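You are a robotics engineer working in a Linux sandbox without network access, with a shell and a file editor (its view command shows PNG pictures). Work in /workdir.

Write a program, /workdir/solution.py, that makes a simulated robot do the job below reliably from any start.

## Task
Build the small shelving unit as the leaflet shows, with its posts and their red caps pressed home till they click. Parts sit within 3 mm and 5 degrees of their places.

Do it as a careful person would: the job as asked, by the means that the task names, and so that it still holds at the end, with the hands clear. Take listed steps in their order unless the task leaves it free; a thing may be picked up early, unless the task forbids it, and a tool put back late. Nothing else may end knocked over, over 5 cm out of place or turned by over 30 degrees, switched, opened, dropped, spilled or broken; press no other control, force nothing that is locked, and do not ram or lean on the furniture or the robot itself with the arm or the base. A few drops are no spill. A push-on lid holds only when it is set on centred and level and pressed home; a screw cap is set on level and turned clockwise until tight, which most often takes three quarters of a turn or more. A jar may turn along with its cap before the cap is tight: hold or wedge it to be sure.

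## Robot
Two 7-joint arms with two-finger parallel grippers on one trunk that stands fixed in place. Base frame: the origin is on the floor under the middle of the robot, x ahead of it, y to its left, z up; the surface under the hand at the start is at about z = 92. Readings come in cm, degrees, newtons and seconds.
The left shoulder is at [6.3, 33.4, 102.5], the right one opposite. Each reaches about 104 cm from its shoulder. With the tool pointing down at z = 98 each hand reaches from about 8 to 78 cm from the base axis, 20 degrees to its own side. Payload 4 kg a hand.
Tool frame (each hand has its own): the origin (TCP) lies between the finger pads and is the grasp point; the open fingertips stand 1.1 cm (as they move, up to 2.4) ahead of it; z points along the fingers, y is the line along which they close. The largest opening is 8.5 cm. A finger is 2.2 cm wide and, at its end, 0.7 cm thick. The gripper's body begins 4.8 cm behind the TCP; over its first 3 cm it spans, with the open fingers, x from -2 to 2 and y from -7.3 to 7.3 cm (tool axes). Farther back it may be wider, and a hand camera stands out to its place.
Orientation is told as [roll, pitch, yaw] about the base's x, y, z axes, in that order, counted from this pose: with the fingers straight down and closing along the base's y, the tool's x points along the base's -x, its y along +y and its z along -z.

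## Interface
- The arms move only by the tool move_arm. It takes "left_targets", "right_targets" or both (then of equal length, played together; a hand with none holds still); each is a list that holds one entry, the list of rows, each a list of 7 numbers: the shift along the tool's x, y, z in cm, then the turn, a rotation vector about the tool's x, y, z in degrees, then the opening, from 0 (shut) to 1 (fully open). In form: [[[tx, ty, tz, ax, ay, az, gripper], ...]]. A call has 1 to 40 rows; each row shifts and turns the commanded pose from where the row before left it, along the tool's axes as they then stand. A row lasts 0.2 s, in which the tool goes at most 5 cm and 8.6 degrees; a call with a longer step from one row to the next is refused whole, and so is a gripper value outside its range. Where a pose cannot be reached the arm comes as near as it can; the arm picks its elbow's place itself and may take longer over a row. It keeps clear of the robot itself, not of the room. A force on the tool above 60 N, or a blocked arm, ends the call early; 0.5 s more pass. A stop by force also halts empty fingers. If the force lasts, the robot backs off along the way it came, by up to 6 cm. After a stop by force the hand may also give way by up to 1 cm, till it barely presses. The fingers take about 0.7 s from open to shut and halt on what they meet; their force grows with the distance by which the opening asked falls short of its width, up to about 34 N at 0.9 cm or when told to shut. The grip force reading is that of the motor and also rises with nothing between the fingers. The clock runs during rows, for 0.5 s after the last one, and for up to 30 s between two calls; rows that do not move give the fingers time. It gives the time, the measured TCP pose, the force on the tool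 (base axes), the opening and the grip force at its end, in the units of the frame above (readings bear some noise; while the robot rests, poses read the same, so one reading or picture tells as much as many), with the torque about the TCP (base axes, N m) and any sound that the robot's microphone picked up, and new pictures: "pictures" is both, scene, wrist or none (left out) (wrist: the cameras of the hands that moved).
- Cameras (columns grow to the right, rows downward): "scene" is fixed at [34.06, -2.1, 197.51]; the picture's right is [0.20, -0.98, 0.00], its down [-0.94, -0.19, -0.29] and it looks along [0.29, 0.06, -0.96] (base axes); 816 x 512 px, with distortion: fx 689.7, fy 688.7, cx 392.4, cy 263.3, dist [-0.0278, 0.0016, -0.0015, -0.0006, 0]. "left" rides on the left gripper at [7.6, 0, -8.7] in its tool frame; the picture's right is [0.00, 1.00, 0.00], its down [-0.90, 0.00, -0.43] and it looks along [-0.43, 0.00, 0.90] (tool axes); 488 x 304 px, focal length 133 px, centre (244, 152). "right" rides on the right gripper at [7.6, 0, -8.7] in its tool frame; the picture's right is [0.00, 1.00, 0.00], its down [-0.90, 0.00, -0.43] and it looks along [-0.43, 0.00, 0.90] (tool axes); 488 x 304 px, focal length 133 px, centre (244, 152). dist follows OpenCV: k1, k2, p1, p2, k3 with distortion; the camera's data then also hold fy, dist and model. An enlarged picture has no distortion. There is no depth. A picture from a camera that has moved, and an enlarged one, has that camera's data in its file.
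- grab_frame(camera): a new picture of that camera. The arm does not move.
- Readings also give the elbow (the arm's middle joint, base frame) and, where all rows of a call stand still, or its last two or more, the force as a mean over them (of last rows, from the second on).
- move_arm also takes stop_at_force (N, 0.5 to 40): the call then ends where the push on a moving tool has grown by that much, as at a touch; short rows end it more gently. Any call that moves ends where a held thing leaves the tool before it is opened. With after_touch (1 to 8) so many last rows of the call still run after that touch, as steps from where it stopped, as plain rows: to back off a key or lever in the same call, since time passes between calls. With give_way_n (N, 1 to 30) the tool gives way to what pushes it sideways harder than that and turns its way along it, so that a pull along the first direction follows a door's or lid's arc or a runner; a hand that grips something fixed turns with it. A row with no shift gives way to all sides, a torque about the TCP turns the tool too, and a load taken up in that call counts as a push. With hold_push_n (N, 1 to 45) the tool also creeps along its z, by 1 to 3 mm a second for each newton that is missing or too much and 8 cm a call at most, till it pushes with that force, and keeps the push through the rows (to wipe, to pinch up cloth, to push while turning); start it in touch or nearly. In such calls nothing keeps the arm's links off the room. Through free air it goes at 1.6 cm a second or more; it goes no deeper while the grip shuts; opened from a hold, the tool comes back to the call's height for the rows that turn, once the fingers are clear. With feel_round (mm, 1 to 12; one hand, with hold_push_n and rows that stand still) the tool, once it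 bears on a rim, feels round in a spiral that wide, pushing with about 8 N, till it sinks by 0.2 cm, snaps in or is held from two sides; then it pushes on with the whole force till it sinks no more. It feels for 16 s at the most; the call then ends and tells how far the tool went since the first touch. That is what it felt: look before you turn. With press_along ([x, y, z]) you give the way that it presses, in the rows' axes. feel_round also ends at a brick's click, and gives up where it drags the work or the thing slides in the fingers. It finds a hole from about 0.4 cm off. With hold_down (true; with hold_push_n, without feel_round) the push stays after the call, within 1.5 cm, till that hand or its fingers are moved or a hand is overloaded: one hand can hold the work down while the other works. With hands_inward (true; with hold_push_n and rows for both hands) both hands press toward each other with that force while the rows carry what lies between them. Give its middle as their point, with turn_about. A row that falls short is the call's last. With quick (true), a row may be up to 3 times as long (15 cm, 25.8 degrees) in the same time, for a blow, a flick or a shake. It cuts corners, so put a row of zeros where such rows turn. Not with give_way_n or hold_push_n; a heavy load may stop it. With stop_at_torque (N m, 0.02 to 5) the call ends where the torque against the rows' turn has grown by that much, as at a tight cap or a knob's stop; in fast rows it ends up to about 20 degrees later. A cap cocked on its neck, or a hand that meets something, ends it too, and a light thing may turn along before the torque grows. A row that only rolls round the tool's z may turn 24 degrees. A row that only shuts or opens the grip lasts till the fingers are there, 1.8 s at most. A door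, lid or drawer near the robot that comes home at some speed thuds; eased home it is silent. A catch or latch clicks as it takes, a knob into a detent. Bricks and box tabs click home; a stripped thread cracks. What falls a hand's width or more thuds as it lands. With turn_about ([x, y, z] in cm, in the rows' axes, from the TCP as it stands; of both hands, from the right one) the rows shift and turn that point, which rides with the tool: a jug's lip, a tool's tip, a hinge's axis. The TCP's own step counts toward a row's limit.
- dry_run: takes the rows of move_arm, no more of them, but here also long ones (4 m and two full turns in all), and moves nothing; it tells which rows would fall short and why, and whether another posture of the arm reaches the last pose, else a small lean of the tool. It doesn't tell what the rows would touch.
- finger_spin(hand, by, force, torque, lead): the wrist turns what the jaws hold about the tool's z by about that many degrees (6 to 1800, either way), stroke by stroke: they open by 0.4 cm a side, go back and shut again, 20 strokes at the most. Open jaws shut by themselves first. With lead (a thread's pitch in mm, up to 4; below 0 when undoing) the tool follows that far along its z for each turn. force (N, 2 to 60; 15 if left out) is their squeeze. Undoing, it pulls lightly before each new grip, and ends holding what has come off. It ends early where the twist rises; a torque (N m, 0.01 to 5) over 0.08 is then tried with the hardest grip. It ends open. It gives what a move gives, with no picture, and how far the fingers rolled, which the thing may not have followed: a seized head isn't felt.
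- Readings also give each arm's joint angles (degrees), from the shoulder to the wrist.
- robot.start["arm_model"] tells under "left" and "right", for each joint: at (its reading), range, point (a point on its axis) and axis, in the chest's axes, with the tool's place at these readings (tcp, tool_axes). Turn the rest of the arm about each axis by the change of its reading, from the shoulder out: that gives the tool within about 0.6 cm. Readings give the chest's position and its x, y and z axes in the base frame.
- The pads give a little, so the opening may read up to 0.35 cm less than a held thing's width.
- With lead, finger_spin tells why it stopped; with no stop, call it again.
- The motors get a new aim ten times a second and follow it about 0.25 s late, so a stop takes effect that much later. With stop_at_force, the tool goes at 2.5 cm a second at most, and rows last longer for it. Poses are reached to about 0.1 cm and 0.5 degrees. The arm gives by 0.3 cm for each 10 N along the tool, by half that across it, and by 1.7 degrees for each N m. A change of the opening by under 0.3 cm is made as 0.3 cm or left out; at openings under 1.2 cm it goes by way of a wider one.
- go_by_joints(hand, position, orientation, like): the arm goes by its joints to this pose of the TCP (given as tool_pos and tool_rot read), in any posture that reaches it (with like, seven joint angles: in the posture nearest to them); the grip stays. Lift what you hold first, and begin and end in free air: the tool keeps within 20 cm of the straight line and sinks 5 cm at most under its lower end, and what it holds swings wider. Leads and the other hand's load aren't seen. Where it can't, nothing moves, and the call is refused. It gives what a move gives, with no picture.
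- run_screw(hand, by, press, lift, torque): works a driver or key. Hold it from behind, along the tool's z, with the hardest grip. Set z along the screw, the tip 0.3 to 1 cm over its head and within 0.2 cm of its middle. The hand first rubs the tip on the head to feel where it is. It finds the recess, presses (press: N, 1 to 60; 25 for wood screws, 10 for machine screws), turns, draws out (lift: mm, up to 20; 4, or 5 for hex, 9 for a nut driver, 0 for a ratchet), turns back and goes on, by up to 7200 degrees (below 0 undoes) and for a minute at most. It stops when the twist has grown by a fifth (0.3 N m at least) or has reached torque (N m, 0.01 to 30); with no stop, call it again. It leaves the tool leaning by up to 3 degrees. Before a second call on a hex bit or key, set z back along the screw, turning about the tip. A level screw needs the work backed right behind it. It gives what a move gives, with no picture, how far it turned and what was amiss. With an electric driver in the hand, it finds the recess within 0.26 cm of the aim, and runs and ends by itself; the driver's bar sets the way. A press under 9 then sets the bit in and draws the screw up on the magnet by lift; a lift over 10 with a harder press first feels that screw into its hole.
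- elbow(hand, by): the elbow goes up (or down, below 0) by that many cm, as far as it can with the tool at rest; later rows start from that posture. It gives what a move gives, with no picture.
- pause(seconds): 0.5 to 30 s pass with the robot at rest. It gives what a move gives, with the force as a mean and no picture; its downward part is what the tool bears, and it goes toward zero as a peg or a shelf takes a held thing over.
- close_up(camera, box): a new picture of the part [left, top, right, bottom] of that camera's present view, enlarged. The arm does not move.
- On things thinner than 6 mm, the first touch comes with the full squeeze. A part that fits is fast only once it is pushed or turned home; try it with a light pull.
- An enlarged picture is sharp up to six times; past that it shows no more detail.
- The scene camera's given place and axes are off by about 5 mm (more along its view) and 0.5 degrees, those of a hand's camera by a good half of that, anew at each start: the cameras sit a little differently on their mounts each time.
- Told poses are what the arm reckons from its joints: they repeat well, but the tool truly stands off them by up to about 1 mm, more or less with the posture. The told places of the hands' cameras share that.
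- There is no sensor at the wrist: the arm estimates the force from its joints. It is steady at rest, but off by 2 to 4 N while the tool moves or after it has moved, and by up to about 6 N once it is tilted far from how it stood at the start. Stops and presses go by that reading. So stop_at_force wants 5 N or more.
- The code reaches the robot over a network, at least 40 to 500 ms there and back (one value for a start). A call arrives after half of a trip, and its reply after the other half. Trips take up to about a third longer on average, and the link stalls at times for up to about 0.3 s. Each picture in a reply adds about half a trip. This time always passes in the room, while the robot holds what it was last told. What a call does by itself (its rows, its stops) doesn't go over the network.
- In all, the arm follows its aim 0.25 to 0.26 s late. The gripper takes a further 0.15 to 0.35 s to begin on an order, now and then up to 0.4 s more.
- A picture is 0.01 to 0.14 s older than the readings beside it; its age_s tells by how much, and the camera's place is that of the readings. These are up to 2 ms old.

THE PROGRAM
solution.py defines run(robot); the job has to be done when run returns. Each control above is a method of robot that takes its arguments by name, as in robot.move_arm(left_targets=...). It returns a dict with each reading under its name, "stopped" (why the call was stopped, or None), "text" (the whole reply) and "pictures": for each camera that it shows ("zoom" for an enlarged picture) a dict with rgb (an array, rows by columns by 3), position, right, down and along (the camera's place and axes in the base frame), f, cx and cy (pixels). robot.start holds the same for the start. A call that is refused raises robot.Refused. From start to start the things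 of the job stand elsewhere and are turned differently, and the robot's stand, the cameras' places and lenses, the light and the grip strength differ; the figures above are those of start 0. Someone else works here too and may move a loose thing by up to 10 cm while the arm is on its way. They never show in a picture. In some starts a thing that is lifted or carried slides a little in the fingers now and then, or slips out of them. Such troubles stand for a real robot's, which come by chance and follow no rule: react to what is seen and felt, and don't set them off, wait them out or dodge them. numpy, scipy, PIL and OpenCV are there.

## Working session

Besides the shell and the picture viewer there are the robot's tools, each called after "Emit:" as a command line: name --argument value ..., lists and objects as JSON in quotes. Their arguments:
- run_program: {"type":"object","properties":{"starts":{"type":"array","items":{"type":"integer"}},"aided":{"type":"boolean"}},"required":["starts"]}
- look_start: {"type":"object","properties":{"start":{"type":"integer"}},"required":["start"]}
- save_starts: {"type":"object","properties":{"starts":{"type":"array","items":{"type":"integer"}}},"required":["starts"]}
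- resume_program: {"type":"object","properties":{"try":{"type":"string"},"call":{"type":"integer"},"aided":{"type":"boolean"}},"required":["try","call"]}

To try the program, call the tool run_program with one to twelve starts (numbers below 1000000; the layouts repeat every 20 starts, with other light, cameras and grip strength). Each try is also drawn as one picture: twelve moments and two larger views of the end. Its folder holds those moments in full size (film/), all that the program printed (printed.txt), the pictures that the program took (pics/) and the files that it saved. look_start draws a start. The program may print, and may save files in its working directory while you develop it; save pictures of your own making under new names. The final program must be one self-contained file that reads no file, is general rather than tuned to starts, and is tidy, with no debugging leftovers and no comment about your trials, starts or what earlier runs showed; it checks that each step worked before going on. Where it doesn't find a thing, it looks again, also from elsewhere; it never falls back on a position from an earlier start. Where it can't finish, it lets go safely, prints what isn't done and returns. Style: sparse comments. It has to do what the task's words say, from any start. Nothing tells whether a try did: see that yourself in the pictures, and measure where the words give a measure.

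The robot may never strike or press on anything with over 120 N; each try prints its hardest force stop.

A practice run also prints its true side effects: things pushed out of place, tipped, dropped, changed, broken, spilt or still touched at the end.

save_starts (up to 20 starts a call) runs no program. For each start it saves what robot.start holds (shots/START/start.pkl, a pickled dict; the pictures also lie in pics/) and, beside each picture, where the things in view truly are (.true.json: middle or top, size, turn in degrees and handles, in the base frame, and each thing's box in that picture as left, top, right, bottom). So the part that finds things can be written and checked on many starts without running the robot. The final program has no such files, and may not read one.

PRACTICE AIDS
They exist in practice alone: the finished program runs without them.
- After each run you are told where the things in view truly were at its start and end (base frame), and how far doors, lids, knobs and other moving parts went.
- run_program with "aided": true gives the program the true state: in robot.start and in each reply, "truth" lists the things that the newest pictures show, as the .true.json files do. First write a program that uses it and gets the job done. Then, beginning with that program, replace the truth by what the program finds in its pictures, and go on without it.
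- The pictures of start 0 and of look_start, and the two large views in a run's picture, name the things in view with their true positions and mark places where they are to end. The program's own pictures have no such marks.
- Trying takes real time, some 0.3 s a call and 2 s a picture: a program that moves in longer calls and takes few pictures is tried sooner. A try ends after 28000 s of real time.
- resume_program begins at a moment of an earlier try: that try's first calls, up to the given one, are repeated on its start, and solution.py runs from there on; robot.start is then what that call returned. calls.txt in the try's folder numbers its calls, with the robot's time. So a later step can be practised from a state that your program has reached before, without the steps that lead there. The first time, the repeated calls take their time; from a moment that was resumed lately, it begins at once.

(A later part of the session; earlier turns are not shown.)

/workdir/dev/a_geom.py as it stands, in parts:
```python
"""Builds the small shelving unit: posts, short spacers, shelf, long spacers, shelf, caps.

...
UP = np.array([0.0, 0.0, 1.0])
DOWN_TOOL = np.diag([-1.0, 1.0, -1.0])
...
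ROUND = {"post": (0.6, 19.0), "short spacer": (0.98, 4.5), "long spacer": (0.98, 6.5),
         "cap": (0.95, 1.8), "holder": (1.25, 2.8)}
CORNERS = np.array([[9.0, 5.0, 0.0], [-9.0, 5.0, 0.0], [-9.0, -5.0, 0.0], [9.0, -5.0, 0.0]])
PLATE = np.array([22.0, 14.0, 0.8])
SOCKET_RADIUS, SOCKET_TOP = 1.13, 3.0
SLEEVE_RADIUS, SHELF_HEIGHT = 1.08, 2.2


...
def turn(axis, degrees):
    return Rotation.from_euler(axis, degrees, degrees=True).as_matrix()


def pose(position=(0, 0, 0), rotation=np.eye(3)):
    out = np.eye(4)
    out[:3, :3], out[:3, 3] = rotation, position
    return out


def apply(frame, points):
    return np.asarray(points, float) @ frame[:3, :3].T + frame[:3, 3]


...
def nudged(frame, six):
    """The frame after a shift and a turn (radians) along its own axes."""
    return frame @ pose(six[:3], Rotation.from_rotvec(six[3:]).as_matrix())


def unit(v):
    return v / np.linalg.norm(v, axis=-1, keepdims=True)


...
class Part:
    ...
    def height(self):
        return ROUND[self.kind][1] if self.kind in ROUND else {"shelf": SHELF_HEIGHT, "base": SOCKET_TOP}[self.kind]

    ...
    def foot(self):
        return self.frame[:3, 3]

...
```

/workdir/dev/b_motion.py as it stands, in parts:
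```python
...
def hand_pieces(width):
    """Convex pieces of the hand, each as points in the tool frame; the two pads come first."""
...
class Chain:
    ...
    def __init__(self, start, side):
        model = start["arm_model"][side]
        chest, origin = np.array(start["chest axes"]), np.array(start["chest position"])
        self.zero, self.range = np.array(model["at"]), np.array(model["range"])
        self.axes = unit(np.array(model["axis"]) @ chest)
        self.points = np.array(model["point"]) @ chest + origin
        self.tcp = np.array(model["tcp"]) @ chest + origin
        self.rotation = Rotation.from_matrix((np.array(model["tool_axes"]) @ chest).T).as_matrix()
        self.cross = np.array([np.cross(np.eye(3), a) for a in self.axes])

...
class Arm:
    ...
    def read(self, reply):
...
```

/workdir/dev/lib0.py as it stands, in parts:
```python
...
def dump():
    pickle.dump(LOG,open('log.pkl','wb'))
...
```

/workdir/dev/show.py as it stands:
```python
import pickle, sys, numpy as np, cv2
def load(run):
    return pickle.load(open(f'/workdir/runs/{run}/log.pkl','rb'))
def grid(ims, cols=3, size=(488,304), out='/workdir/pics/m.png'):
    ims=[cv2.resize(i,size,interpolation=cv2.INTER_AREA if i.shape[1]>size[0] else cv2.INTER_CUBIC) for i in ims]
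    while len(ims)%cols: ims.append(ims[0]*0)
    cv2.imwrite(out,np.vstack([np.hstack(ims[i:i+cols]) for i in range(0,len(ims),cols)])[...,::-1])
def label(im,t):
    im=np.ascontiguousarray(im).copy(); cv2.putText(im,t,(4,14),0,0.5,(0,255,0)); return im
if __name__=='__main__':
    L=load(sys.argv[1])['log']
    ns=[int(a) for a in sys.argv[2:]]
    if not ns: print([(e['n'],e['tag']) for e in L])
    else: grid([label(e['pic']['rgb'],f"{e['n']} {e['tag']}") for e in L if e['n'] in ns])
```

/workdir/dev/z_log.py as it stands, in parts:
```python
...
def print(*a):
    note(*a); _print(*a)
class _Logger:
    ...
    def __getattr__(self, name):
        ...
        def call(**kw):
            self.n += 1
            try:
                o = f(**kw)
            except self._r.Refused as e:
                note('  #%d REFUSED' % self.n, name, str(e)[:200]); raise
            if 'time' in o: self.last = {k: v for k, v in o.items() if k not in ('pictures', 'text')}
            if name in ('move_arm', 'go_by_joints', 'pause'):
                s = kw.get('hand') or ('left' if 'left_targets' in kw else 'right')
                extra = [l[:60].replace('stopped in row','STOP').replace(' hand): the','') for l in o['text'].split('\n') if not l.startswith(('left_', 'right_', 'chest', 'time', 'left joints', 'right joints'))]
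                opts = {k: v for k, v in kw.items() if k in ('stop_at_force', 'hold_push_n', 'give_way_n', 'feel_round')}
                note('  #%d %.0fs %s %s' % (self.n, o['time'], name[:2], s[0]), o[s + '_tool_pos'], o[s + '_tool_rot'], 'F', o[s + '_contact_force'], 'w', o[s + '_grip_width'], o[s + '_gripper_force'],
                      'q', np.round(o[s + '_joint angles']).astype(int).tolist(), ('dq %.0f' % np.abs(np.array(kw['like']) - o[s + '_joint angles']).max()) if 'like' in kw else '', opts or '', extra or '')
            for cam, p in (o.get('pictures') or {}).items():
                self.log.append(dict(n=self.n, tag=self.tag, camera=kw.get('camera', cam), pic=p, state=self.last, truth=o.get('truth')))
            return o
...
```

View /workdir/pics/m.png

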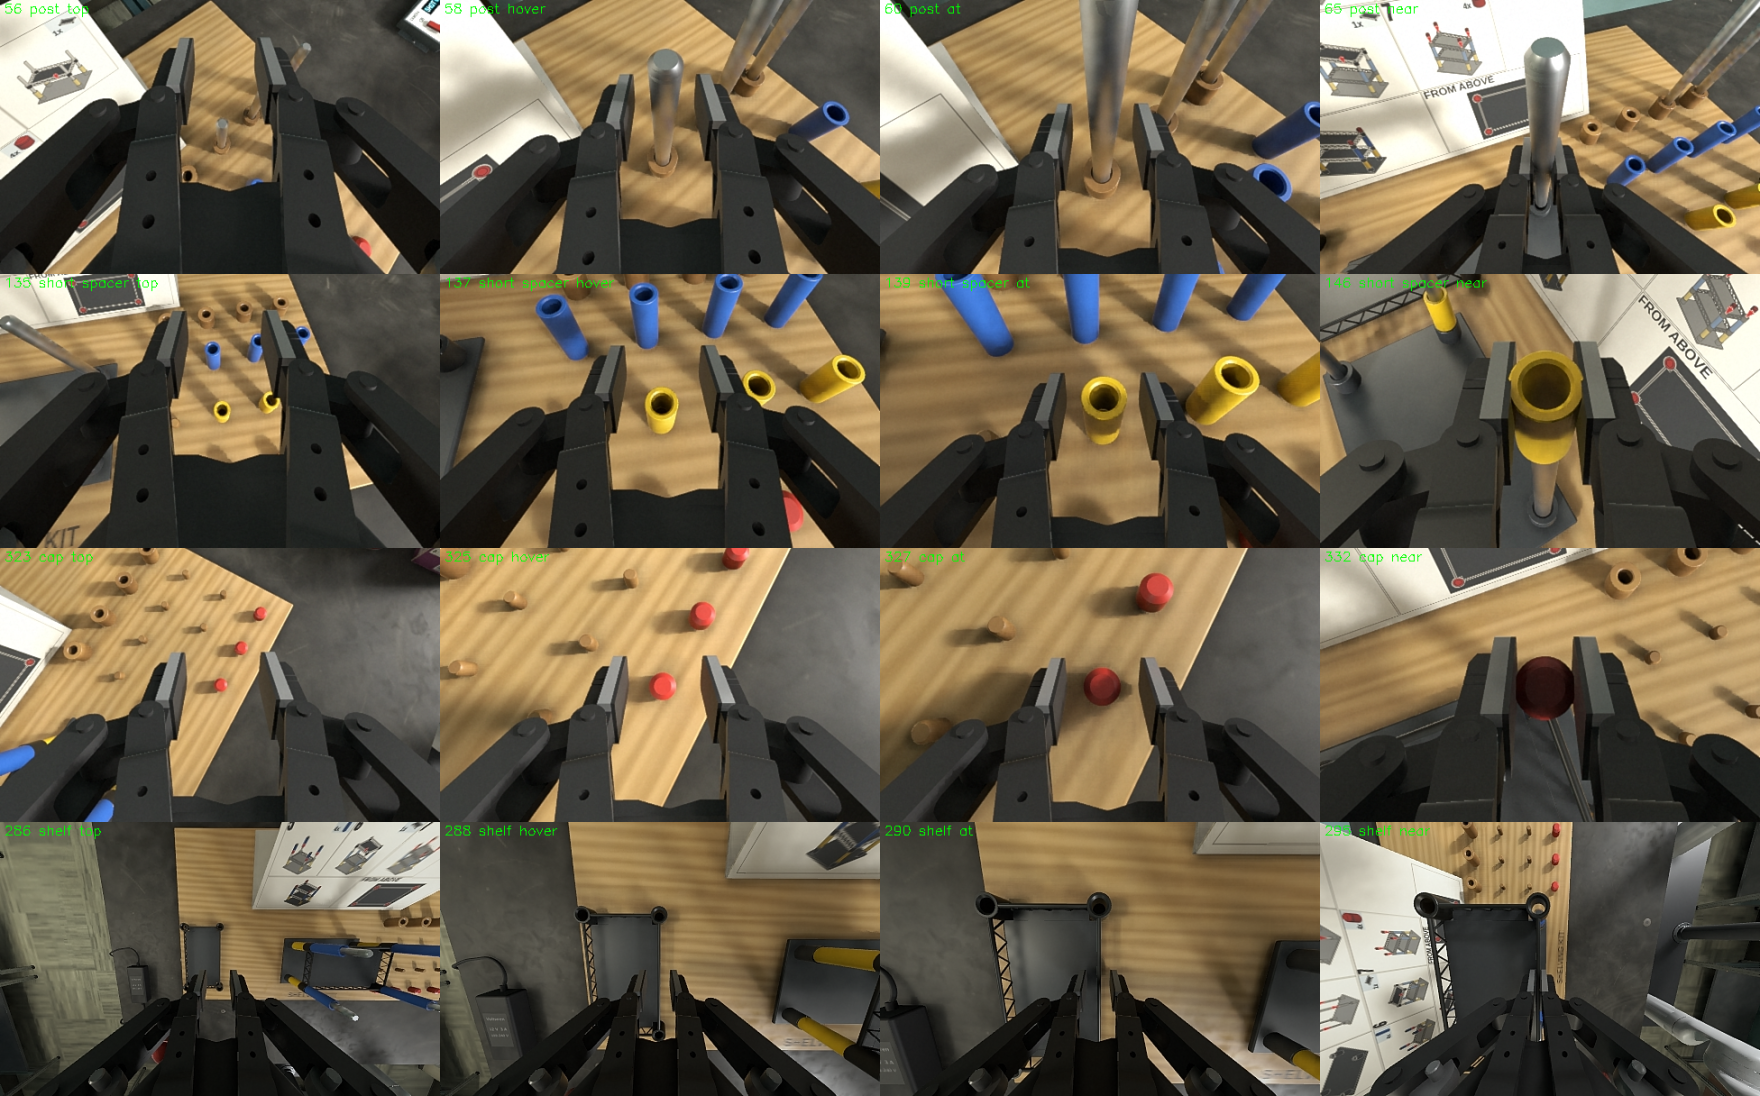

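```bash
cd /workdir; cat > /tmp/col.py <<'E'
import sys,pickle,numpy as np,cv2
sys.path.insert(0,'dev')
from show import *
L=load('010_start12')['log']
for e in L:
    if e['n'] in (286,288,56,58): p=e['pic']; print(e['n'],{k:(np.round(v,4).tolist() if k!='model' else v) for k,v in p.items() if k!='rgb'}, e['state']['left_tool_pos'])
def px(p,X):
    d=np.array(X,float)-p['position']; x,y,z=d@p['right'],d@p['down'],d@p['along']; x/=z;y/=z
    if 'dist' in p:
        k=p['dist']; r=x*x+y*y; s=1+k[0]*r+k[1]*r*r; x,y=x*s,y*s
    return p['cx']+p['f']*x,p['cy']+p.get('fy',p['f'])*y
rows={k:[] for k in('wood','yellow','blue','red','white')}
for s in range(20):
    st=pickle.load(open(f'shots/{s}/start.pkl','rb'))
    for cam,p in st['pictures'].items():
        im=cv2.GaussianBlur(p['rgb'].astype(np.float32),(0,0),0.6)
        def patch(X,r):
            u,v=map(int,px(p,X)); 
            if not(r<u<im.shape[1]-r and r<v<im.shape[0]-r): return None
            return im[v-r:v+r+1,u-r:u+r+1].reshape(-1,3)
        if cam!='scene': continue
        a=patch([52,-20,93.2],12); rows['wood'].append(np.median(a,0))
        a=patch([59.5,-23.4,95.5],12); rows['yellow'].append(np.median(a[np.argsort(-(a[:,1]-a[:,2])/(a[:,1]+12))[:40]],0))
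        a=patch([66.5,-23.4,96.5],12); rows['blue'].append(np.median(a[np.argsort(-(a[:,2]-a[:,0])/(a[:,2]+12))[:40]],0))
        a=patch([53,-23.4,94.5],12); rows['red'].append(np.median(a[np.argsort(-(a[:,0]-a[:,1])/(a[:,0]+12))[:30]],0))
        a=patch([82,-5,103],20); rows['white'].append(np.median(a,0))
for k,v in rows.items():
    v=np.array(v); R,G,B=v.T
    f=lambda x:'%.2f..%.2f'%(x.min(),x.max())
    print(k,v.min(0).round(),v.max(0).round(),'yel',f((G-B)/(G+12)),'blue',f((B-R)/(B+12)),'red',f((R-G)/(R+12)))
E
python3 /tmp/col.py
```

```text
56 {'position': [70.33, -14.42, 136.96], 'right': [-0.6443, -0.7648, 0.0025], 'down': [-0.633, 0.5314, -0.563], 'along': [0.4293, -0.3644, -0.8264], 'f': 270.0, 'cx': 246.0, 'cy': 14.2, 'age_s': 0.041} [41.99, 39.98, 126.02]
58 {'position': [70.33, -14.46, 118.9], 'right': [-0.645, -0.7642, 0.0009], 'down': [-0.6306, 0.5317, -0.5653], 'along': [0.4315, -0.3652, -0.8249], 'f': 270.0, 'cx': 246.0, 'cy': 54.7, 'age_s': 0.054} [41.99, 39.98, 126.02]
286 {'position': [69.46, 38.12, 129.5], 'right': [-0.0003, -1.0, -0.0027], 'down': [-0.9829, -0.0001, 0.1842], 'along': [-0.1842, 0.0027, -0.9829], 'f': 133.2, 'cx': 244.0, 'cy': 152.0, 'age_s': 0.024} [64.33, 38.13, 119.24]
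288 {'position': [69.39, 38.02, 111.5], 'right': [-0.0007, -1.0, -0.0026], 'down': [-0.9829, 0.0002, 0.1842], 'along': [-0.1842, 0.0027, -0.9829], 'f': 133.2, 'cx': 244.0, 'cy': 152.0, 'age_s': 0.024} [64.23, 38.06, 101.26]
wood [151. 122.  77.] [224. 185. 129.] yel 0.27..0.37 blue -1.03..-0.62 red 0.16..0.23
yellow [73. 55.  1.] [145. 105.  18.] yel 0.71..0.80 blue -5.94..-3.30 red 0.15..0.27
blue [ 3. 12. 40.] [ 64. 119. 206.] yel -1.48..-0.54 blue 0.54..0.75 red -0.93..-0.41
red [168.  54.  44.] [245.  87.  77.] yel 0.08..0.22 blue -2.62..-1.79 red 0.61..0.65
white [168. 162. 144.] [244. 245. 241.] yel -0.00..0.14 blue -0.23..0.01 red -0.01..0.08
```

```bash
cd /workdir; python3 - <<'E'
import sys
sys.path.insert(0,'dev')
from show import *
L=load('010_start7')['log']
g=lambda im:(255*(im/255.)**0.6).astype(np.uint8)
c=[e for e in L if e['tag']=='calib']; s=[e for e in L if e['tag']=='survey']; n=[e for e in L if e['tag']=='shelf near']
ims=[g(c[0]['pic']['rgb']),g(c[5]['pic']['rgb']),g(s[2]['pic']['rgb']),g(n[0]['pic']['rgb'][60:304,60:450])]
grid(ims,2,(780,486))
E
```

```text
(no output)
```

View /workdir/pics/m.png

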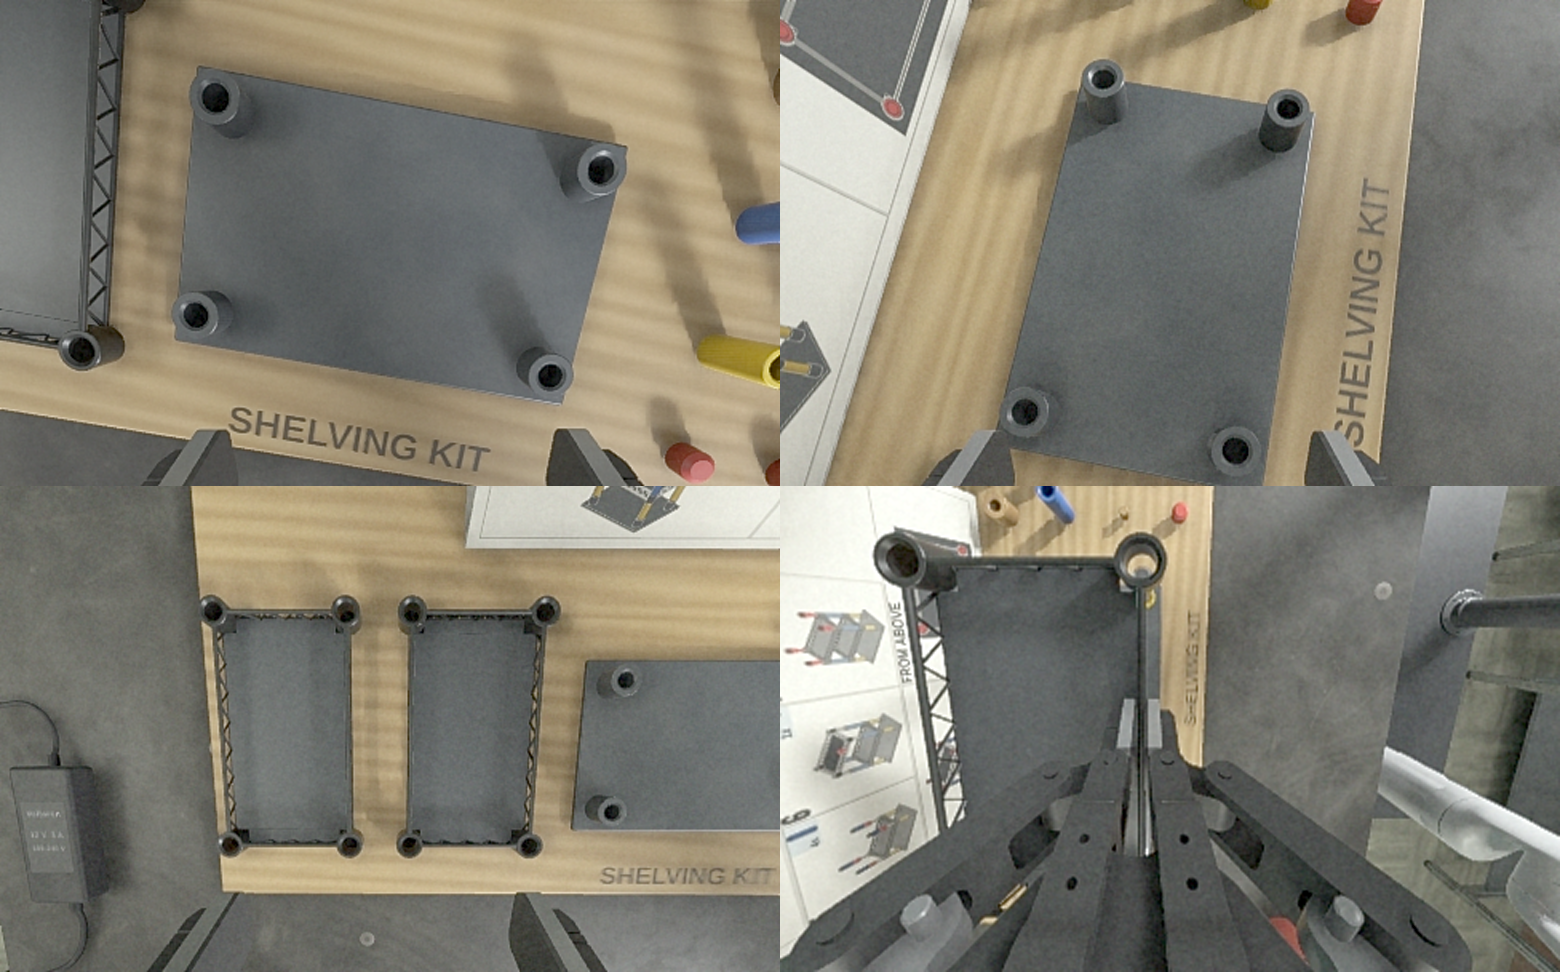

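```bash
cd /workdir; cat > dev/c_vision.py <<'E'


def ramp(x, low, high):
    return np.clip((x - low) / (high - low), 0, 1)


FEATURES = {
    "yellow": lambda r, g, b: ramp((g - b) / (g + 12), 0.42, 0.76),
    "blue": lambda r, g, b: ramp((b - r) / (b + 12), 0.1, 0.55),
    "red": lambda r, g, b: ramp((r - g) / (r + 12), 0.28, 0.6),
    "white": lambda r, g, b: ramp(b / (r + 12), 0.6, 0.85) * ramp(b, 60, 130),
    "dark": lambda r, g, b: -np.log(r + g + 30),
    "any": lambda r, g, b: np.log(np.dstack([r, g, b]) + 15),
}
COLOURS = {"short spacer": "yellow", "long spacer": "blue", "cap": "red"}


def strokes(start, end, count):
    """Cuts the way between two batches of values into so many strokes of five values each."""
    share = ((np.arange(count)[:, None] + np.linspace(0, 1, 5)) / count)[..., None]
    return start[:, None, None] * (1 - share) + end[:, None, None] * share


def curve(radius, start, end, count):
    """Strokes on a cylinder, between two (angle, height) pairs."""
    ends = [np.stack(np.broadcast_arrays(*pair), -1).reshape(-1, 2) for pair in (start, end)]
    angle, height = np.moveaxis(strokes(*ends, count), -1, 0)
    return np.stack([radius * np.cos(angle), radius * np.sin(angle), height], -1)


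def rim(eye, radius, height):
    way = np.where(eye[:, 2] > height / 2, 1.0, -1.0)
    return curve(radius, (0 * way, height), (2 * np.pi * way, height), 4)


def tube(eye, radius, height, count=1, ends=True, margin=0.0):
    """Silhouette of a cylinder: right side, left side, top and bottom."""
    facing = np.arctan2(eye[:, 1], eye[:, 0])
    half = np.arccos(radius / np.maximum(np.hypot(eye[:, 0], eye[:, 1]), radius))
    right, left, low, high = facing + half, facing - half, margin, height - margin
    lines = [curve(radius, (right, low), (right, high), count), curve(radius, (left, high), (left, low), count)[:, ::-1]]
    if ends:
        lines += [curve(radius, (right, height), (left + 2 * np.pi * (eye[:, 2] > height), height), 2),
                  curve(radius, (left, 0), (right - 2 * np.pi * (eye[:, 2] < 0), 0), 2)]
    return np.concatenate(lines, 1)


def slab(eye, size, count, margin=0.0):
    """Silhouette of a flat box, seen from above."""
    corners = np.sign(CORNERS) * size / 2
    lines = []
    for a, b in zip(corners, np.roll(corners, -1, 0)):
        way = unit(b - a)
        level = np.outer((eye - a) @ np.cross(way, UP) < 0, UP * size[2])
        lines.append(strokes(a + way * margin + level, b - way * margin + level, count))
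    return np.concatenate(lines, 1)


def within(frame, eye, lines):
    return apply(frame, lines(apply(np.linalg.inv(frame), eye)))


def outline(kind, eye):
    """(feature, strokes) that eyes at these places in a part's frame see; the feature lies to their left."""
    if kind == "post":
        radius, length = ROUND[kind]
        facing = np.where(eye[:, 2] > length / 2, length, 0.0)
        return [("any", tube(eye, radius, length, 6, False, 0.6)), ("any", rim(eye, POST_END, facing))]
    if kind == "cap":
        return [("red", tube(eye, ROUND[kind][0], CAP_SHOULDER))]
    if kind in COLOURS:
        radius, length = ROUND[kind]
        facing = np.where(eye[:, 2] > length / 2, length, 0.0)
        return [(COLOURS[kind], tube(eye, radius, length, 2)), ("dark", rim(eye, SPACER_BORE, facing))]
    if kind == "socket":
        return [("dark", rim(eye, SOCKET_BORE, SOCKET_TOP - 0.15))]
    if kind == "base":
        return [("dark", slab(eye, PLATE, 3))] + [("dark", rim(eye, SOCKET_BORE, SOCKET_TOP - 0.15) + c) for c in CORNERS]
    if kind == "leaflet":
        return [("white", within(LEAFLET_SHEET, eye, lambda e: slab(e, LEAFLET, 4)))]
    lines = [("dark", slab(eye, 2 * CORNERS[0] + (0.4, 0.4, 0.4), 2, 2.0))]
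    for a, b in zip(CORNERS, np.roll(CORNERS, -1, 0)):
        rail = pose(a + UP * RAIL_HEIGHT, np.array([UP, np.cross(unit(b - a), UP), unit(b - a)]).T)
        lines += [("dark", within(rail, eye, lambda e: tube(e, 0.2, np.linalg.norm(b - a), 2, False, 1.5))),
                  ("dark", tube(eye - a, SLEEVE_RADIUS, SHELF_HEIGHT) + a),
                  ("any", rim(eye, SLEEVE_BORE, SHELF_HEIGHT - 0.15) + a)]
    return lines


class View:
    """One picture of a hand's camera."""

    def __init__(self, picture, arm, masked=True):
        self.arm = arm
        self.rgb = picture["rgb"].astype(np.float32)
        axes = np.array([picture["right"], picture["down"], picture["along"]]).T
        self.told = pose(picture["position"], Rotation.from_matrix(axes).as_matrix())
        self.f, self.centre = picture["f"], np.array([picture["cx"], picture["cy"]]) - 0.5
        self.maps = {}
        self.hidden = np.zeros(self.rgb.shape[:2], np.uint8)
        for piece in hand_pieces(arm.width)[:9] if masked else ():
            pixels = self.project(apply(arm.frame, piece))
            cv2.fillConvexPoly(self.hidden, cv2.convexHull(pixels.clip(-9999, 9999).astype(np.int32)), 1)

    @property
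    def frame(self):
        return nudged(self.told, self.arm.mount)

    def pixels(self, local):
        return local[..., :2] / np.maximum(local[..., 2:], 1e-3) * self.f + self.centre

    def project(self, points):
        return self.pixels(apply(np.linalg.inv(self.frame), points))

    def sample(self, feature, blur, pixels):
        if (feature, blur) not in self.maps:
            image = cv2.GaussianBlur(FEATURES[feature](*cv2.split(self.rgb)), (0, 0), blur)
            image[self.hidden > 0] = np.nan
            self.maps[feature, blur] = image
        flat = pixels.reshape(len(pixels), -1, 2).clip(-9, 9999).astype(np.float32)
        values = cv2.remap(self.maps[feature, blur], flat, None, cv2.INTER_LINEAR, borderValue=(np.nan,) * 4)
        return values.reshape(*pixels.shape[:-1], -1)

    def match(self, kind, frames, blur):
        """For each pose: the mean contrast along the part's outline, and the share of it that is in sight."""
        local = np.linalg.inv(self.frame) @ frames
        eye = -np.einsum("nji,nj->ni", local[:, :3, :3], local[:, :3, 3])
        blur = 2 ** (np.round(2 * np.log2(max(0.7, blur * self.f / np.median(np.linalg.norm(eye, axis=1))))) / 2)
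        scores, seen = [], []
        for feature, lines in outline(kind, eye):
            points = lines.reshape(len(lines), -1, 3) @ local[:, :3, :3].transpose(0, 2, 1) + local[:, None, :3, 3]
            pixels = self.pixels(points).reshape(*lines.shape[:-1], 2)
            middle, way = (pixels[:, :, 1:] + pixels[:, :, :-1]) / 2, np.diff(pixels, axis=2)
            left = way[..., ::-1] * (1, -1) / (np.linalg.norm(way, axis=-1, keepdims=True) + 1e-6) * (1.2 * blur + 0.4)
            step = self.sample(feature, blur, middle + left) - self.sample(feature, blur, middle - left)
            share = np.isfinite(step[..., 0]).mean(2)
            step = np.nan_to_num(step).mean(2)
            if feature == "any":
                sides = np.sqrt(np.mean(step ** 2, -1)).reshape(len(step), 2, -1)
                step = np.tile(np.sqrt(sides[:, 0] * sides[:, 1]), 2)[..., None]
            scores.append(step[..., 0] / (np.abs(step[..., 0]) + 0.25))
            seen.append(share)
        return np.hstack(scores).mean(1), np.hstack(seen).mean(1)


def rate(kind, views, frames, blur):
    """How well each pose explains the views, from about 0 to 0.7."""
    scores = []
    for batch in np.array_split(frames, len(frames) // 2000 + 1):
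        total, seen = np.sum([view.match(kind, batch, blur) for view in views], 0)
        scores.append(total / np.maximum(seen + 0.1, min(0.4 * len(views), 1.3)))
    return np.concatenate(scores)


def refine(part, views, spread, finest=0.04, stiffness=0.002):
    """The best pose near the part's, and its score; spread holds shifts and turns about its own middle."""
    spread = np.array([*spread[:3], *np.radians(spread[3:])])
    free = np.flatnonzero(spread)
    middle = pose(UP * part.height / 2)

    def frames(samples):
        six = np.zeros((len(samples), 6))
        six[:, free] = samples * spread[free]
        moves = np.tile(np.eye(4), (len(six), 1, 1))
        moves[:, :3, :3], moves[:, :3, 3] = Rotation.from_rotvec(six[:, 3:]).as_matrix(), six[:, :3]
        return part.frame @ middle @ moves @ np.linalg.inv(middle)

    random = np.random.default_rng(0)
    best, cover = np.zeros(len(free)), np.eye(len(free))
    for blur in np.geomspace(max(0.4 * spread[:3].max(), finest), finest, 8 + 2 * len(free)):
        samples = np.vstack([best, random.multivariate_normal(best, cover, 70 * len(free))])
        score = rate(part.kind, views, frames(samples), blur) - stiffness * np.sum(samples ** 2, 1)
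        elite = samples[np.argsort(-score)[:len(samples) // 8]]
        cover = 0.3 * cover + (elite - best).T @ (elite - best) / len(elite)
        best = elite.mean(0)
    frame = frames(best[None])
    return Part(part.kind, frame[0]), rate(part.kind, views, frame, finest)[0]


def search(kind, views, frames, blur, spread, count):
    """The best few poses among the frames, refined, with their scores; no two are in the same place."""
    scores = rate(kind, views, frames, blur)
    middles = frames[:, :3, 3] + frames[:, :3, 2] * Part(kind, frames[0]).height / 2
    found = []
    for _ in range(count):
        best = np.argmax(scores)
        found.append(refine(Part(kind, frames[best]), views, spread, 0.08))
        scores[np.linalg.norm(middles - middles[best], axis=1) < 2.0] = -1
    return sorted(found, key=lambda pair: -pair[1])


def calibrate(base, views, arms):
    """Finds the base, the board's height and how each camera sits on its mount from the sockets in all views."""
    marks = []
    for view, corner in itertools.product(views, CORNERS):
        socket, score = refine(Part("socket", base.frame @ pose(corner)), [view], (0.35, 0.35, 0, 0, 0, 0))
        if score > 0.3:
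            mouth = UP * (SOCKET_TOP - 0.15)
            marks.append((view, corner + mouth, view.project(socket.foot + mouth)))

    def misses(x):
        frame = nudged(base.frame, [*x[:3], 0, 0, x[3]])
        for arm, mount in zip(arms, x[4:].reshape(-1, 6)):
            arm.mount = mount
        off = [(view.project(apply(frame, point)) - pixel) / view.f / 0.002 for view, point, pixel in marks]
        return np.concatenate(off + [arm.mount / np.repeat([0.25, 0.005], 3) for arm in arms])

    fit = optimize.least_squares(misses, np.zeros(4 + 6 * len(arms)), loss="soft_l1", f_scale=2.0, x_scale="jac")
    good = np.sum(np.abs(misses(fit.x)[:2 * len(marks)]).reshape(-1, 2).max(1) < 4)
    return Part("base", nudged(base.frame, [*fit.x[:3], 0, 0, fit.x[3]])), good
E
python3 - <<'E'
s=open('/workdir/dev/a_geom.py').read()
s=s.replace('''SOCKET_RADIUS, SOCKET_TOP = 1.13, 3.0
SLEEVE_RADIUS, SHELF_HEIGHT = 1.08, 2.2
''','''SOCKET_RADIUS, SOCKET_BORE, SOCKET_TOP = 1.13, 0.63, 3.0
SLEEVE_RADIUS, SLEEVE_BORE, SHELF_HEIGHT, RAIL_HEIGHT = 1.08, 0.68, 2.2, 2.0
SPACER_BORE, POST_END, CAP_SHOULDER = 0.68, 0.35, 1.5
LEAFLET, LEAFLET_LEAN = np.array([30.0, 41.6, 0.0]), 31.0
''')
s=s.replace('''def apply(frame''','''LEAFLET_SHEET = pose(UP * 0.8, turn("y", LEAFLET_LEAN - 90)) @ pose([LEAFLET[0] / 2, 0, 0])


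def apply(frame''')
s=s.replace('''{"shelf": SHELF_HEIGHT, "base": SOCKET_TOP}[self.kind]''','''SHELF_HEIGHT if self.kind == "shelf" else SOCKET_TOP''')
open('/workdir/dev/a_geom.py','w').write(s)
E
cat > dev/tv.py <<'E'
"""offline helpers: exec the modules and wrap logged pictures"""
import sys, pickle, time
sys.path.insert(0,'/workdir/dev')
for f in ('a_geom','b_motion','c_vision'): exec(compile(open(f'/workdir/dev/{f}.py').read(),f,'exec'))
from show import load, grid, label
np.set_printoptions(precision=2,suppress=True,linewidth=200)
class FA:
    def __init__(s,side): s.side=side; s.mount=np.zeros(6)
def mkview(e,arms,masked=True):
    a=arms[e['camera']]; st=e['state']; sd=a.side
    a.frame=pose(st[sd+'_tool_pos'],turn('xyz',st[sd+'_tool_rot'])@DOWN_TOOL); a.width=st[sd+'_grip_width']
    v=View(e['pic'],a,masked); v.tool=a.frame; v.e=e; return v
def draw(v,parts,scale=1,gamma=0.7,mask=True):
    im=(255*(v.rgb/255)**gamma).astype(np.uint8)
    if mask: im[v.hidden>0]=im[v.hidden>0]*0.7+np.array([60,0,60])
    im=cv2.resize(im,None,fx=scale,fy=scale,interpolation=cv2.INTER_CUBIC)
    for p in parts:
        eye=apply(np.linalg.inv(p.frame),v.frame[:3,3])[None]
        for f,l in outline(p.kind,eye):
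            for s in l[0]:
                q=(v.project(apply(p.frame,s))+0.5)*scale-0.5
                if np.abs(q).max()<5000: cv2.polylines(im,[(q*16).astype(np.int32)],False,(0,255,0) if f!='dark' else (255,0,255),1,cv2.LINE_AA,4)
    return im
E
cat > /tmp/t1.py <<'E'
exec(open('/workdir/dev/tv.py').read())
for run in ('010_start1','010_start7','010_start12'):
    L=load(run)['log']; arms={s:FA(s) for s in('left','right')}
    V=[mkview(e,arms) for e in L if e['tag'] in('calib','survey')]
    t=time.time()
    base,good=calibrate(Part('base',pose([62.2,8.1,93.0],turn('z',90.5))),V,list(arms.values()))
    print(run,base.foot,np.degrees(np.arctan2(base.frame[1,0],base.frame[0,0])).round(2),good,round(time.time()-t,1))
    for a in arms.values(): print('  ',a.side,a.mount[:3],np.degrees(a.mount[3:]))
    pickle.dump({s:a.mount for s,a in arms.items()},open(f'/tmp/mount_{run}.pkl','wb'))
    err={}
    for e in L:
        k=e['tag'].rsplit(' ',1)
        if len(k)<2 or k[1] not in('hover','at','top'): continue
        kind=k[0]; v=mkview(e,arms)
        N={"post": "steel post", "cap": "post cap", "shelf": "basket shelf"}.get(kind,kind)
        T=[t for t in e['truth'] if t['name']==N and np.hypot(*(np.array(t['centre'])[:2]-v.tool[:2,3]))<(6 if kind=='shelf' else 2) and t['centre'][2]<103]
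        if not T: continue
        c=np.array(T[0]['centre']); true=np.array([c[0],c[1],93.2])
        p,s=refine(Part(kind,pose([c[0]+0.3,c[1]-0.25,base.foot[2]])),[v],(0.5,0.5,0,0,0,2 if kind=='shelf' else 0))
        err.setdefault(e['tag'],[]).append([*(p.foot-true)[:2],s])
    for k,v in err.items(): v=np.array(v); print('  %-20s'%k,'mean',v.mean(0),'max',np.abs(v[:,:2]).max(0),'min score %.2f'%v[:,2].min())
E
python3 /tmp/t1.py
```

```text
010_start1 [61.91  8.   93.12] 90.2 39 3.2
   left [ 0.08 -0.09 -0.51] [-0.36 -0.28  0.19]
   right [-0.    0.1   0.21] [ 0.68  0.34 -0.25]
  post top             mean [ 0.01 -0.03  0.41] max [0.1  0.05] min score 0.39
  post hover           mean [-0.    0.08  0.4 ] max [0.04 0.16] min score 0.36
  post at              mean [0.14 0.01 0.46] max [0.23 0.08] min score 0.43
010_start7 [61.93  7.85 93.24] 89.79 40 3.0
   left [ 0.37 -0.12 -0.43] [ 0.29 -0.05  0.01]
   right [-0.04 -0.08  0.42] [-0.13 -0.07  0.21]
  post top             mean [-0.1  -0.11  0.43] max [0.12 0.14] min score 0.40
  post hover           mean [-0.08 -0.13  0.43] max [0.12 0.17] min score 0.40
  post at              mean [-0.02 -0.17  0.5 ] max [0.08 0.18] min score 0.48
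  short spacer top     mean [-0.05 -0.08  0.58] max [0.08 0.11] min score 0.57
  short spacer hover   mean [-0.06 -0.19  0.54] max [0.13 0.22] min score 0.52
  short spacer at      mean [-0.05 -0.14  0.48] max [0.11 0.15] min score 0.45
  shelf top            mean [-0.06  0.03  0.48] max [0.09 0.03] min score 0.47
  shelf hover          mean [ 0.05 -0.03  0.51] max [0.15 0.06] min score 0.51
  shelf at             mean [ 0.02 -0.11  0.42] max [0.06 0.14] min score 0.42
  long spacer top      mean [-0.08 -0.16  0.68] max [0.1  0.16] min score 0.68
  long spacer hover    mean [-0.08 -0.16  0.58] max [0.1 0.2] min score 0.56
  long spacer at       mean [-0.06 -0.11  0.49] max [0.08 0.13] min score 0.47
  cap top              mean [ 0.27 -1.12  0.28] max [0.32 1.16] min score 0.28
  cap hover            mean [ 0.14 -0.59  0.2 ] max [0.34 1.06] min score 0.20
  cap at               mean [ 0.58 -0.58  0.19] max [0.8 1. ] min score 0.18
010_start12 [62.    8.02 93.06] 90.07 40 2.6
   left [ 0.13  0.09 -0.04] [-0.08  0.1  -0.37]
   right [-0.21  0.07  0.27] [-0.2   0.34 -0.03]
  post top             mean [ 0.08 -0.02  0.38] max [0.24 0.06] min score 0.36
  post hover           mean [0.05 0.03 0.39] max [0.07 0.05] min score 0.36
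  post at              mean [0.16 0.02 0.46] max [0.27 0.06] min score 0.43
  short spacer top     mean [0.06 0.06 0.58] max [0.13 0.08] min score 0.57
  short spacer hover   mean [0.01 0.   0.55] max [0.05 0.05] min score 0.53
  short spacer at      mean [0.02 0.06 0.49] max [0.04 0.08] min score 0.47
  shelf top            mean [-0.24  0.15  0.48] max [0.28 0.16] min score 0.48
  shelf hover          mean [-0.08  0.03  0.5 ] max [0.11 0.05] min score 0.50
  shelf at             mean [0.07 0.01 0.49] max [0.07 0.02] min score 0.48
  long spacer top      mean [ 0.04 -0.07  0.67] max [0.12 0.09] min score 0.67
  long spacer hover    mean [0.03 0.01 0.57] max [0.06 0.03] min score 0.55
  long spacer at       mean [0.03 0.06 0.48] max [0.04 0.09] min score 0.45
  cap top              mean [ 0.49 -0.79  0.33] max [0.57 0.89] min score 0.32
  cap hover            mean [ 0.53 -0.79  0.23] max [0.57 0.84] min score 0.22
  cap at               mean [ 0.74 -0.27  0.19] max [0.92 0.8 ] min score 0.19
```

```bash
cd /workdir; cat > /tmp/t2.py <<'E'
exec(open('/workdir/dev/tv.py').read())
ims=[]
for run in ('010_start7','010_start12'):
    L=load(run)['log']; arms={s:FA(s) for s in('left','right')}
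    for s,m in pickle.load(open(f'/tmp/mount_{run}.pkl','rb')).items(): arms[s].mount=m
    for tag in ('cap top','cap at'):
        e=[e for e in L if e['tag']==tag][0]; v=mkview(e,arms)
        p=Part('cap',pose([53,-11,93.2]))
        u,w=v.project(p.middle).astype(int)
        ims.append(draw(v,[p],3)[3*w-150:3*w+150,3*u-200:3*u+200])
        ims.append((np.dstack([FEATURES['red'](*cv2.split(v.rgb))]*3)*255).astype(np.uint8)[w-50:w+50,u-67:u+67])
grid(ims,4,(400,300))
E
python3 /tmp/t2.py
```

```text
(no output)
```

View /workdir/pics/m.png

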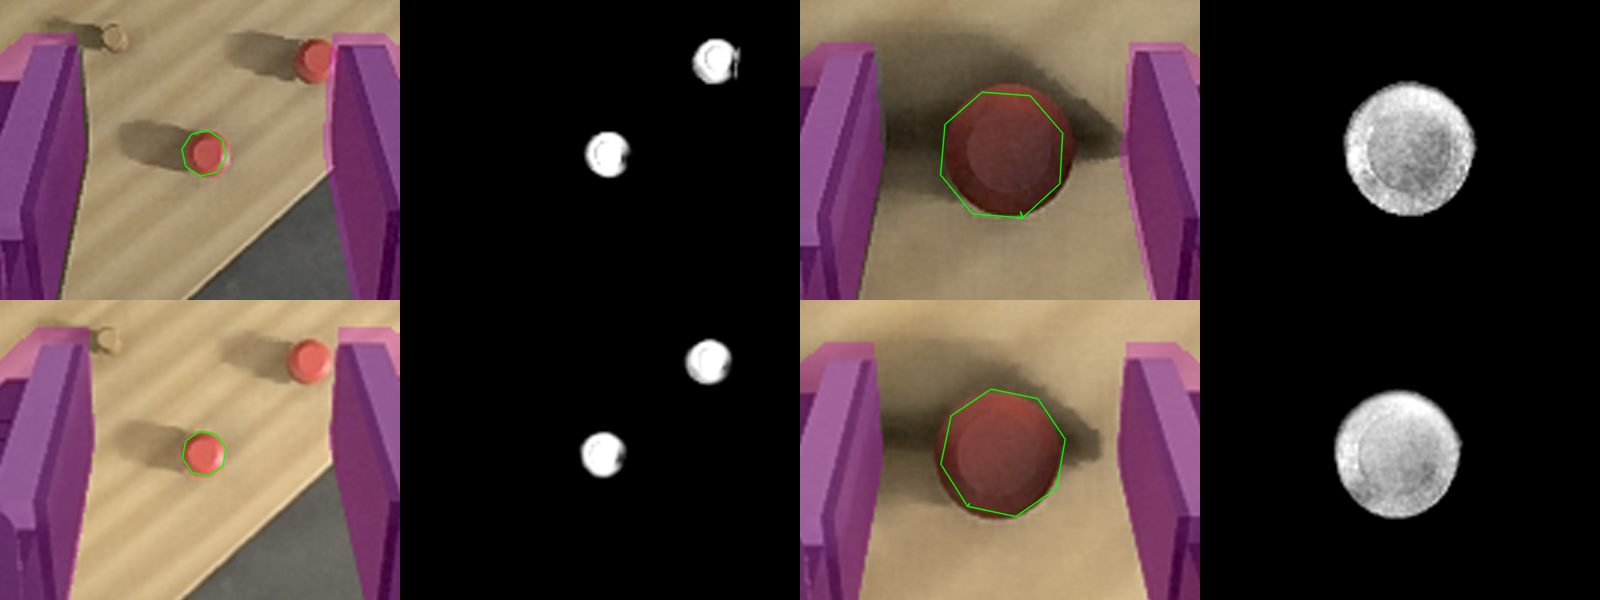

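```bash
cd /workdir; python3 - <<'E'
s=open('dev/c_vision.py').read()
s=s.replace("np.linspace(0, 1, 5)) / count","np.linspace(0.1, 0.9, 5)) / count")
s=s.replace("(eye[:, 2] > height), height), 2)","(eye[:, 2] > height), height), 3)").replace("(eye[:, 2] < 0), 0), 2)","(eye[:, 2] < 0), 0), 3)")
a=s.index("        blur = 2 ** (np.round"); b=s.index("def rate(")
s=s[:a]+'''        scale = self.f / np.linalg.norm(eye, axis=1)
        blur = 2 ** (np.round(2 * np.log2(max(0.7, blur * np.median(scale)))) / 2)
        scores, seen, weights = [], [], []
        for feature, lines in outline(kind, eye):
            points = lines.reshape(len(lines), -1, 3) @ local[:, :3, :3].transpose(0, 2, 1) + local[:, None, :3, 3]
            pixels = self.pixels(points).reshape(*lines.shape[:-1], 2)
            way = np.gradient(pixels, axis=2)
            length = np.linalg.norm(way, axis=-1, keepdims=True) + 1e-6
            left = way[..., ::-1] * (1, -1) / length * (1.2 * blur + 0.4)
            step = self.sample(feature, blur, pixels + left) - self.sample(feature, blur, pixels - left)
            seen.append(np.isfinite(step[..., 0]).mean(2))
            step = np.nan_to_num(step).mean(2)
            if feature == "any":
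                sides = np.sqrt(np.mean(step ** 2, -1)).reshape(len(step), 2, -1)
                step = np.tile(np.sqrt(sides[:, 0] * sides[:, 1]), 2)[..., None]
            scores.append(step[..., 0] / (np.abs(step[..., 0]) + 0.25))
            weights.append(np.minimum(length.sum((2, 3)) / scale[:, None], 1.5))
        return [np.average(np.hstack(values), 1, np.hstack(weights)) for values in (scores, seen)]


'''+s[b:]
open('dev/c_vision.py','w').write(s)
E
python3 /tmp/t1.py
```

```text
010_start1 [61.9   8.   93.12] 90.19 40 3.1
   left [ 0.07 -0.1  -0.51] [-0.38 -0.25  0.19]
   right [-0.03  0.12  0.2 ] [ 0.71  0.39 -0.23]
  post top             mean [ 0.01 -0.02  0.39] max [0.09 0.04] min score 0.36
  post hover           mean [-0.01  0.1   0.38] max [0.05 0.19] min score 0.34
  post at              mean [0.11 0.04 0.45] max [0.18 0.11] min score 0.41
010_start7 [61.92  7.85 93.25] 89.77 40 3.1
   left [ 0.39 -0.11 -0.44] [ 0.33 -0.1   0.03]
   right [-0.04 -0.1   0.42] [-0.16 -0.06  0.24]
  post top             mean [-0.11 -0.09  0.41] max [0.13 0.12] min score 0.37
  post hover           mean [-0.08 -0.12  0.4 ] max [0.11 0.16] min score 0.37
  post at              mean [-0.02 -0.17  0.49] max [0.09 0.18] min score 0.47
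  short spacer top     mean [-0.07 -0.08  0.59] max [0.09 0.11] min score 0.58
  short spacer hover   mean [-0.06 -0.17  0.56] max [0.13 0.19] min score 0.55
  short spacer at      mean [-0.05 -0.14  0.5 ] max [0.13 0.15] min score 0.48
  shelf top            mean [-0.07 -0.    0.46] max [0.08 0.05] min score 0.46
  shelf hover          mean [ 0.07 -0.05  0.52] max [0.14 0.07] min score 0.50
  shelf at             mean [-0.01 -0.1   0.44] max [0.02 0.11] min score 0.43
  long spacer top      mean [-0.1  -0.14  0.68] max [0.13 0.14] min score 0.67
  long spacer hover    mean [-0.09 -0.14  0.6 ] max [0.11 0.17] min score 0.59
  long spacer at       mean [-0.07 -0.12  0.53] max [0.1  0.13] min score 0.52
  cap top              mean [-0.13 -0.06  0.65] max [0.14 0.08] min score 0.65
  cap hover            mean [-0.07 -0.11  0.64] max [0.08 0.11] min score 0.64
  cap at               mean [-0.03 -0.11  0.63] max [0.05 0.14] min score 0.62
010_start12 [62.    8.02 93.06] 90.08 40 2.6
   left [ 0.15  0.08 -0.04] [-0.1   0.06 -0.39]
   right [-0.21  0.07  0.28] [-0.21  0.34 -0.05]
  post top             mean [ 0.09 -0.02  0.36] max [0.26 0.05] min score 0.33
  post hover           mean [0.05 0.03 0.37] max [0.06 0.07] min score 0.34
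  post at              mean [0.1  0.04 0.46] max [0.11 0.08] min score 0.44
  short spacer top     mean [0.05 0.03 0.59] max [0.12 0.05] min score 0.57
  short spacer hover   mean [0.   0.02 0.57] max [0.05 0.04] min score 0.56
  short spacer at      mean [0.02 0.05 0.51] max [0.04 0.08] min score 0.49
  shelf top            mean [-0.13  0.12  0.47] max [0.25 0.15] min score 0.47
  shelf hover          mean [0.04 0.01 0.5 ] max [0.12 0.02] min score 0.48
  shelf at             mean [ 0.04 -0.01  0.49] max [0.06 0.02] min score 0.48
  long spacer top      mean [ 0.02 -0.06  0.66] max [0.15 0.07] min score 0.65
  long spacer hover    mean [0.02 0.02 0.59] max [0.04 0.06] min score 0.56
  long spacer at       mean [0.02 0.05 0.51] max [0.03 0.08] min score 0.49
  cap top              mean [0.05 0.07 0.66] max [0.06 0.07] min score 0.65
  cap hover            mean [0.03 0.11 0.65] max [0.03 0.11] min score 0.64
  cap at               mean [0.03 0.08 0.63] max [0.05 0.09] min score 0.62
```

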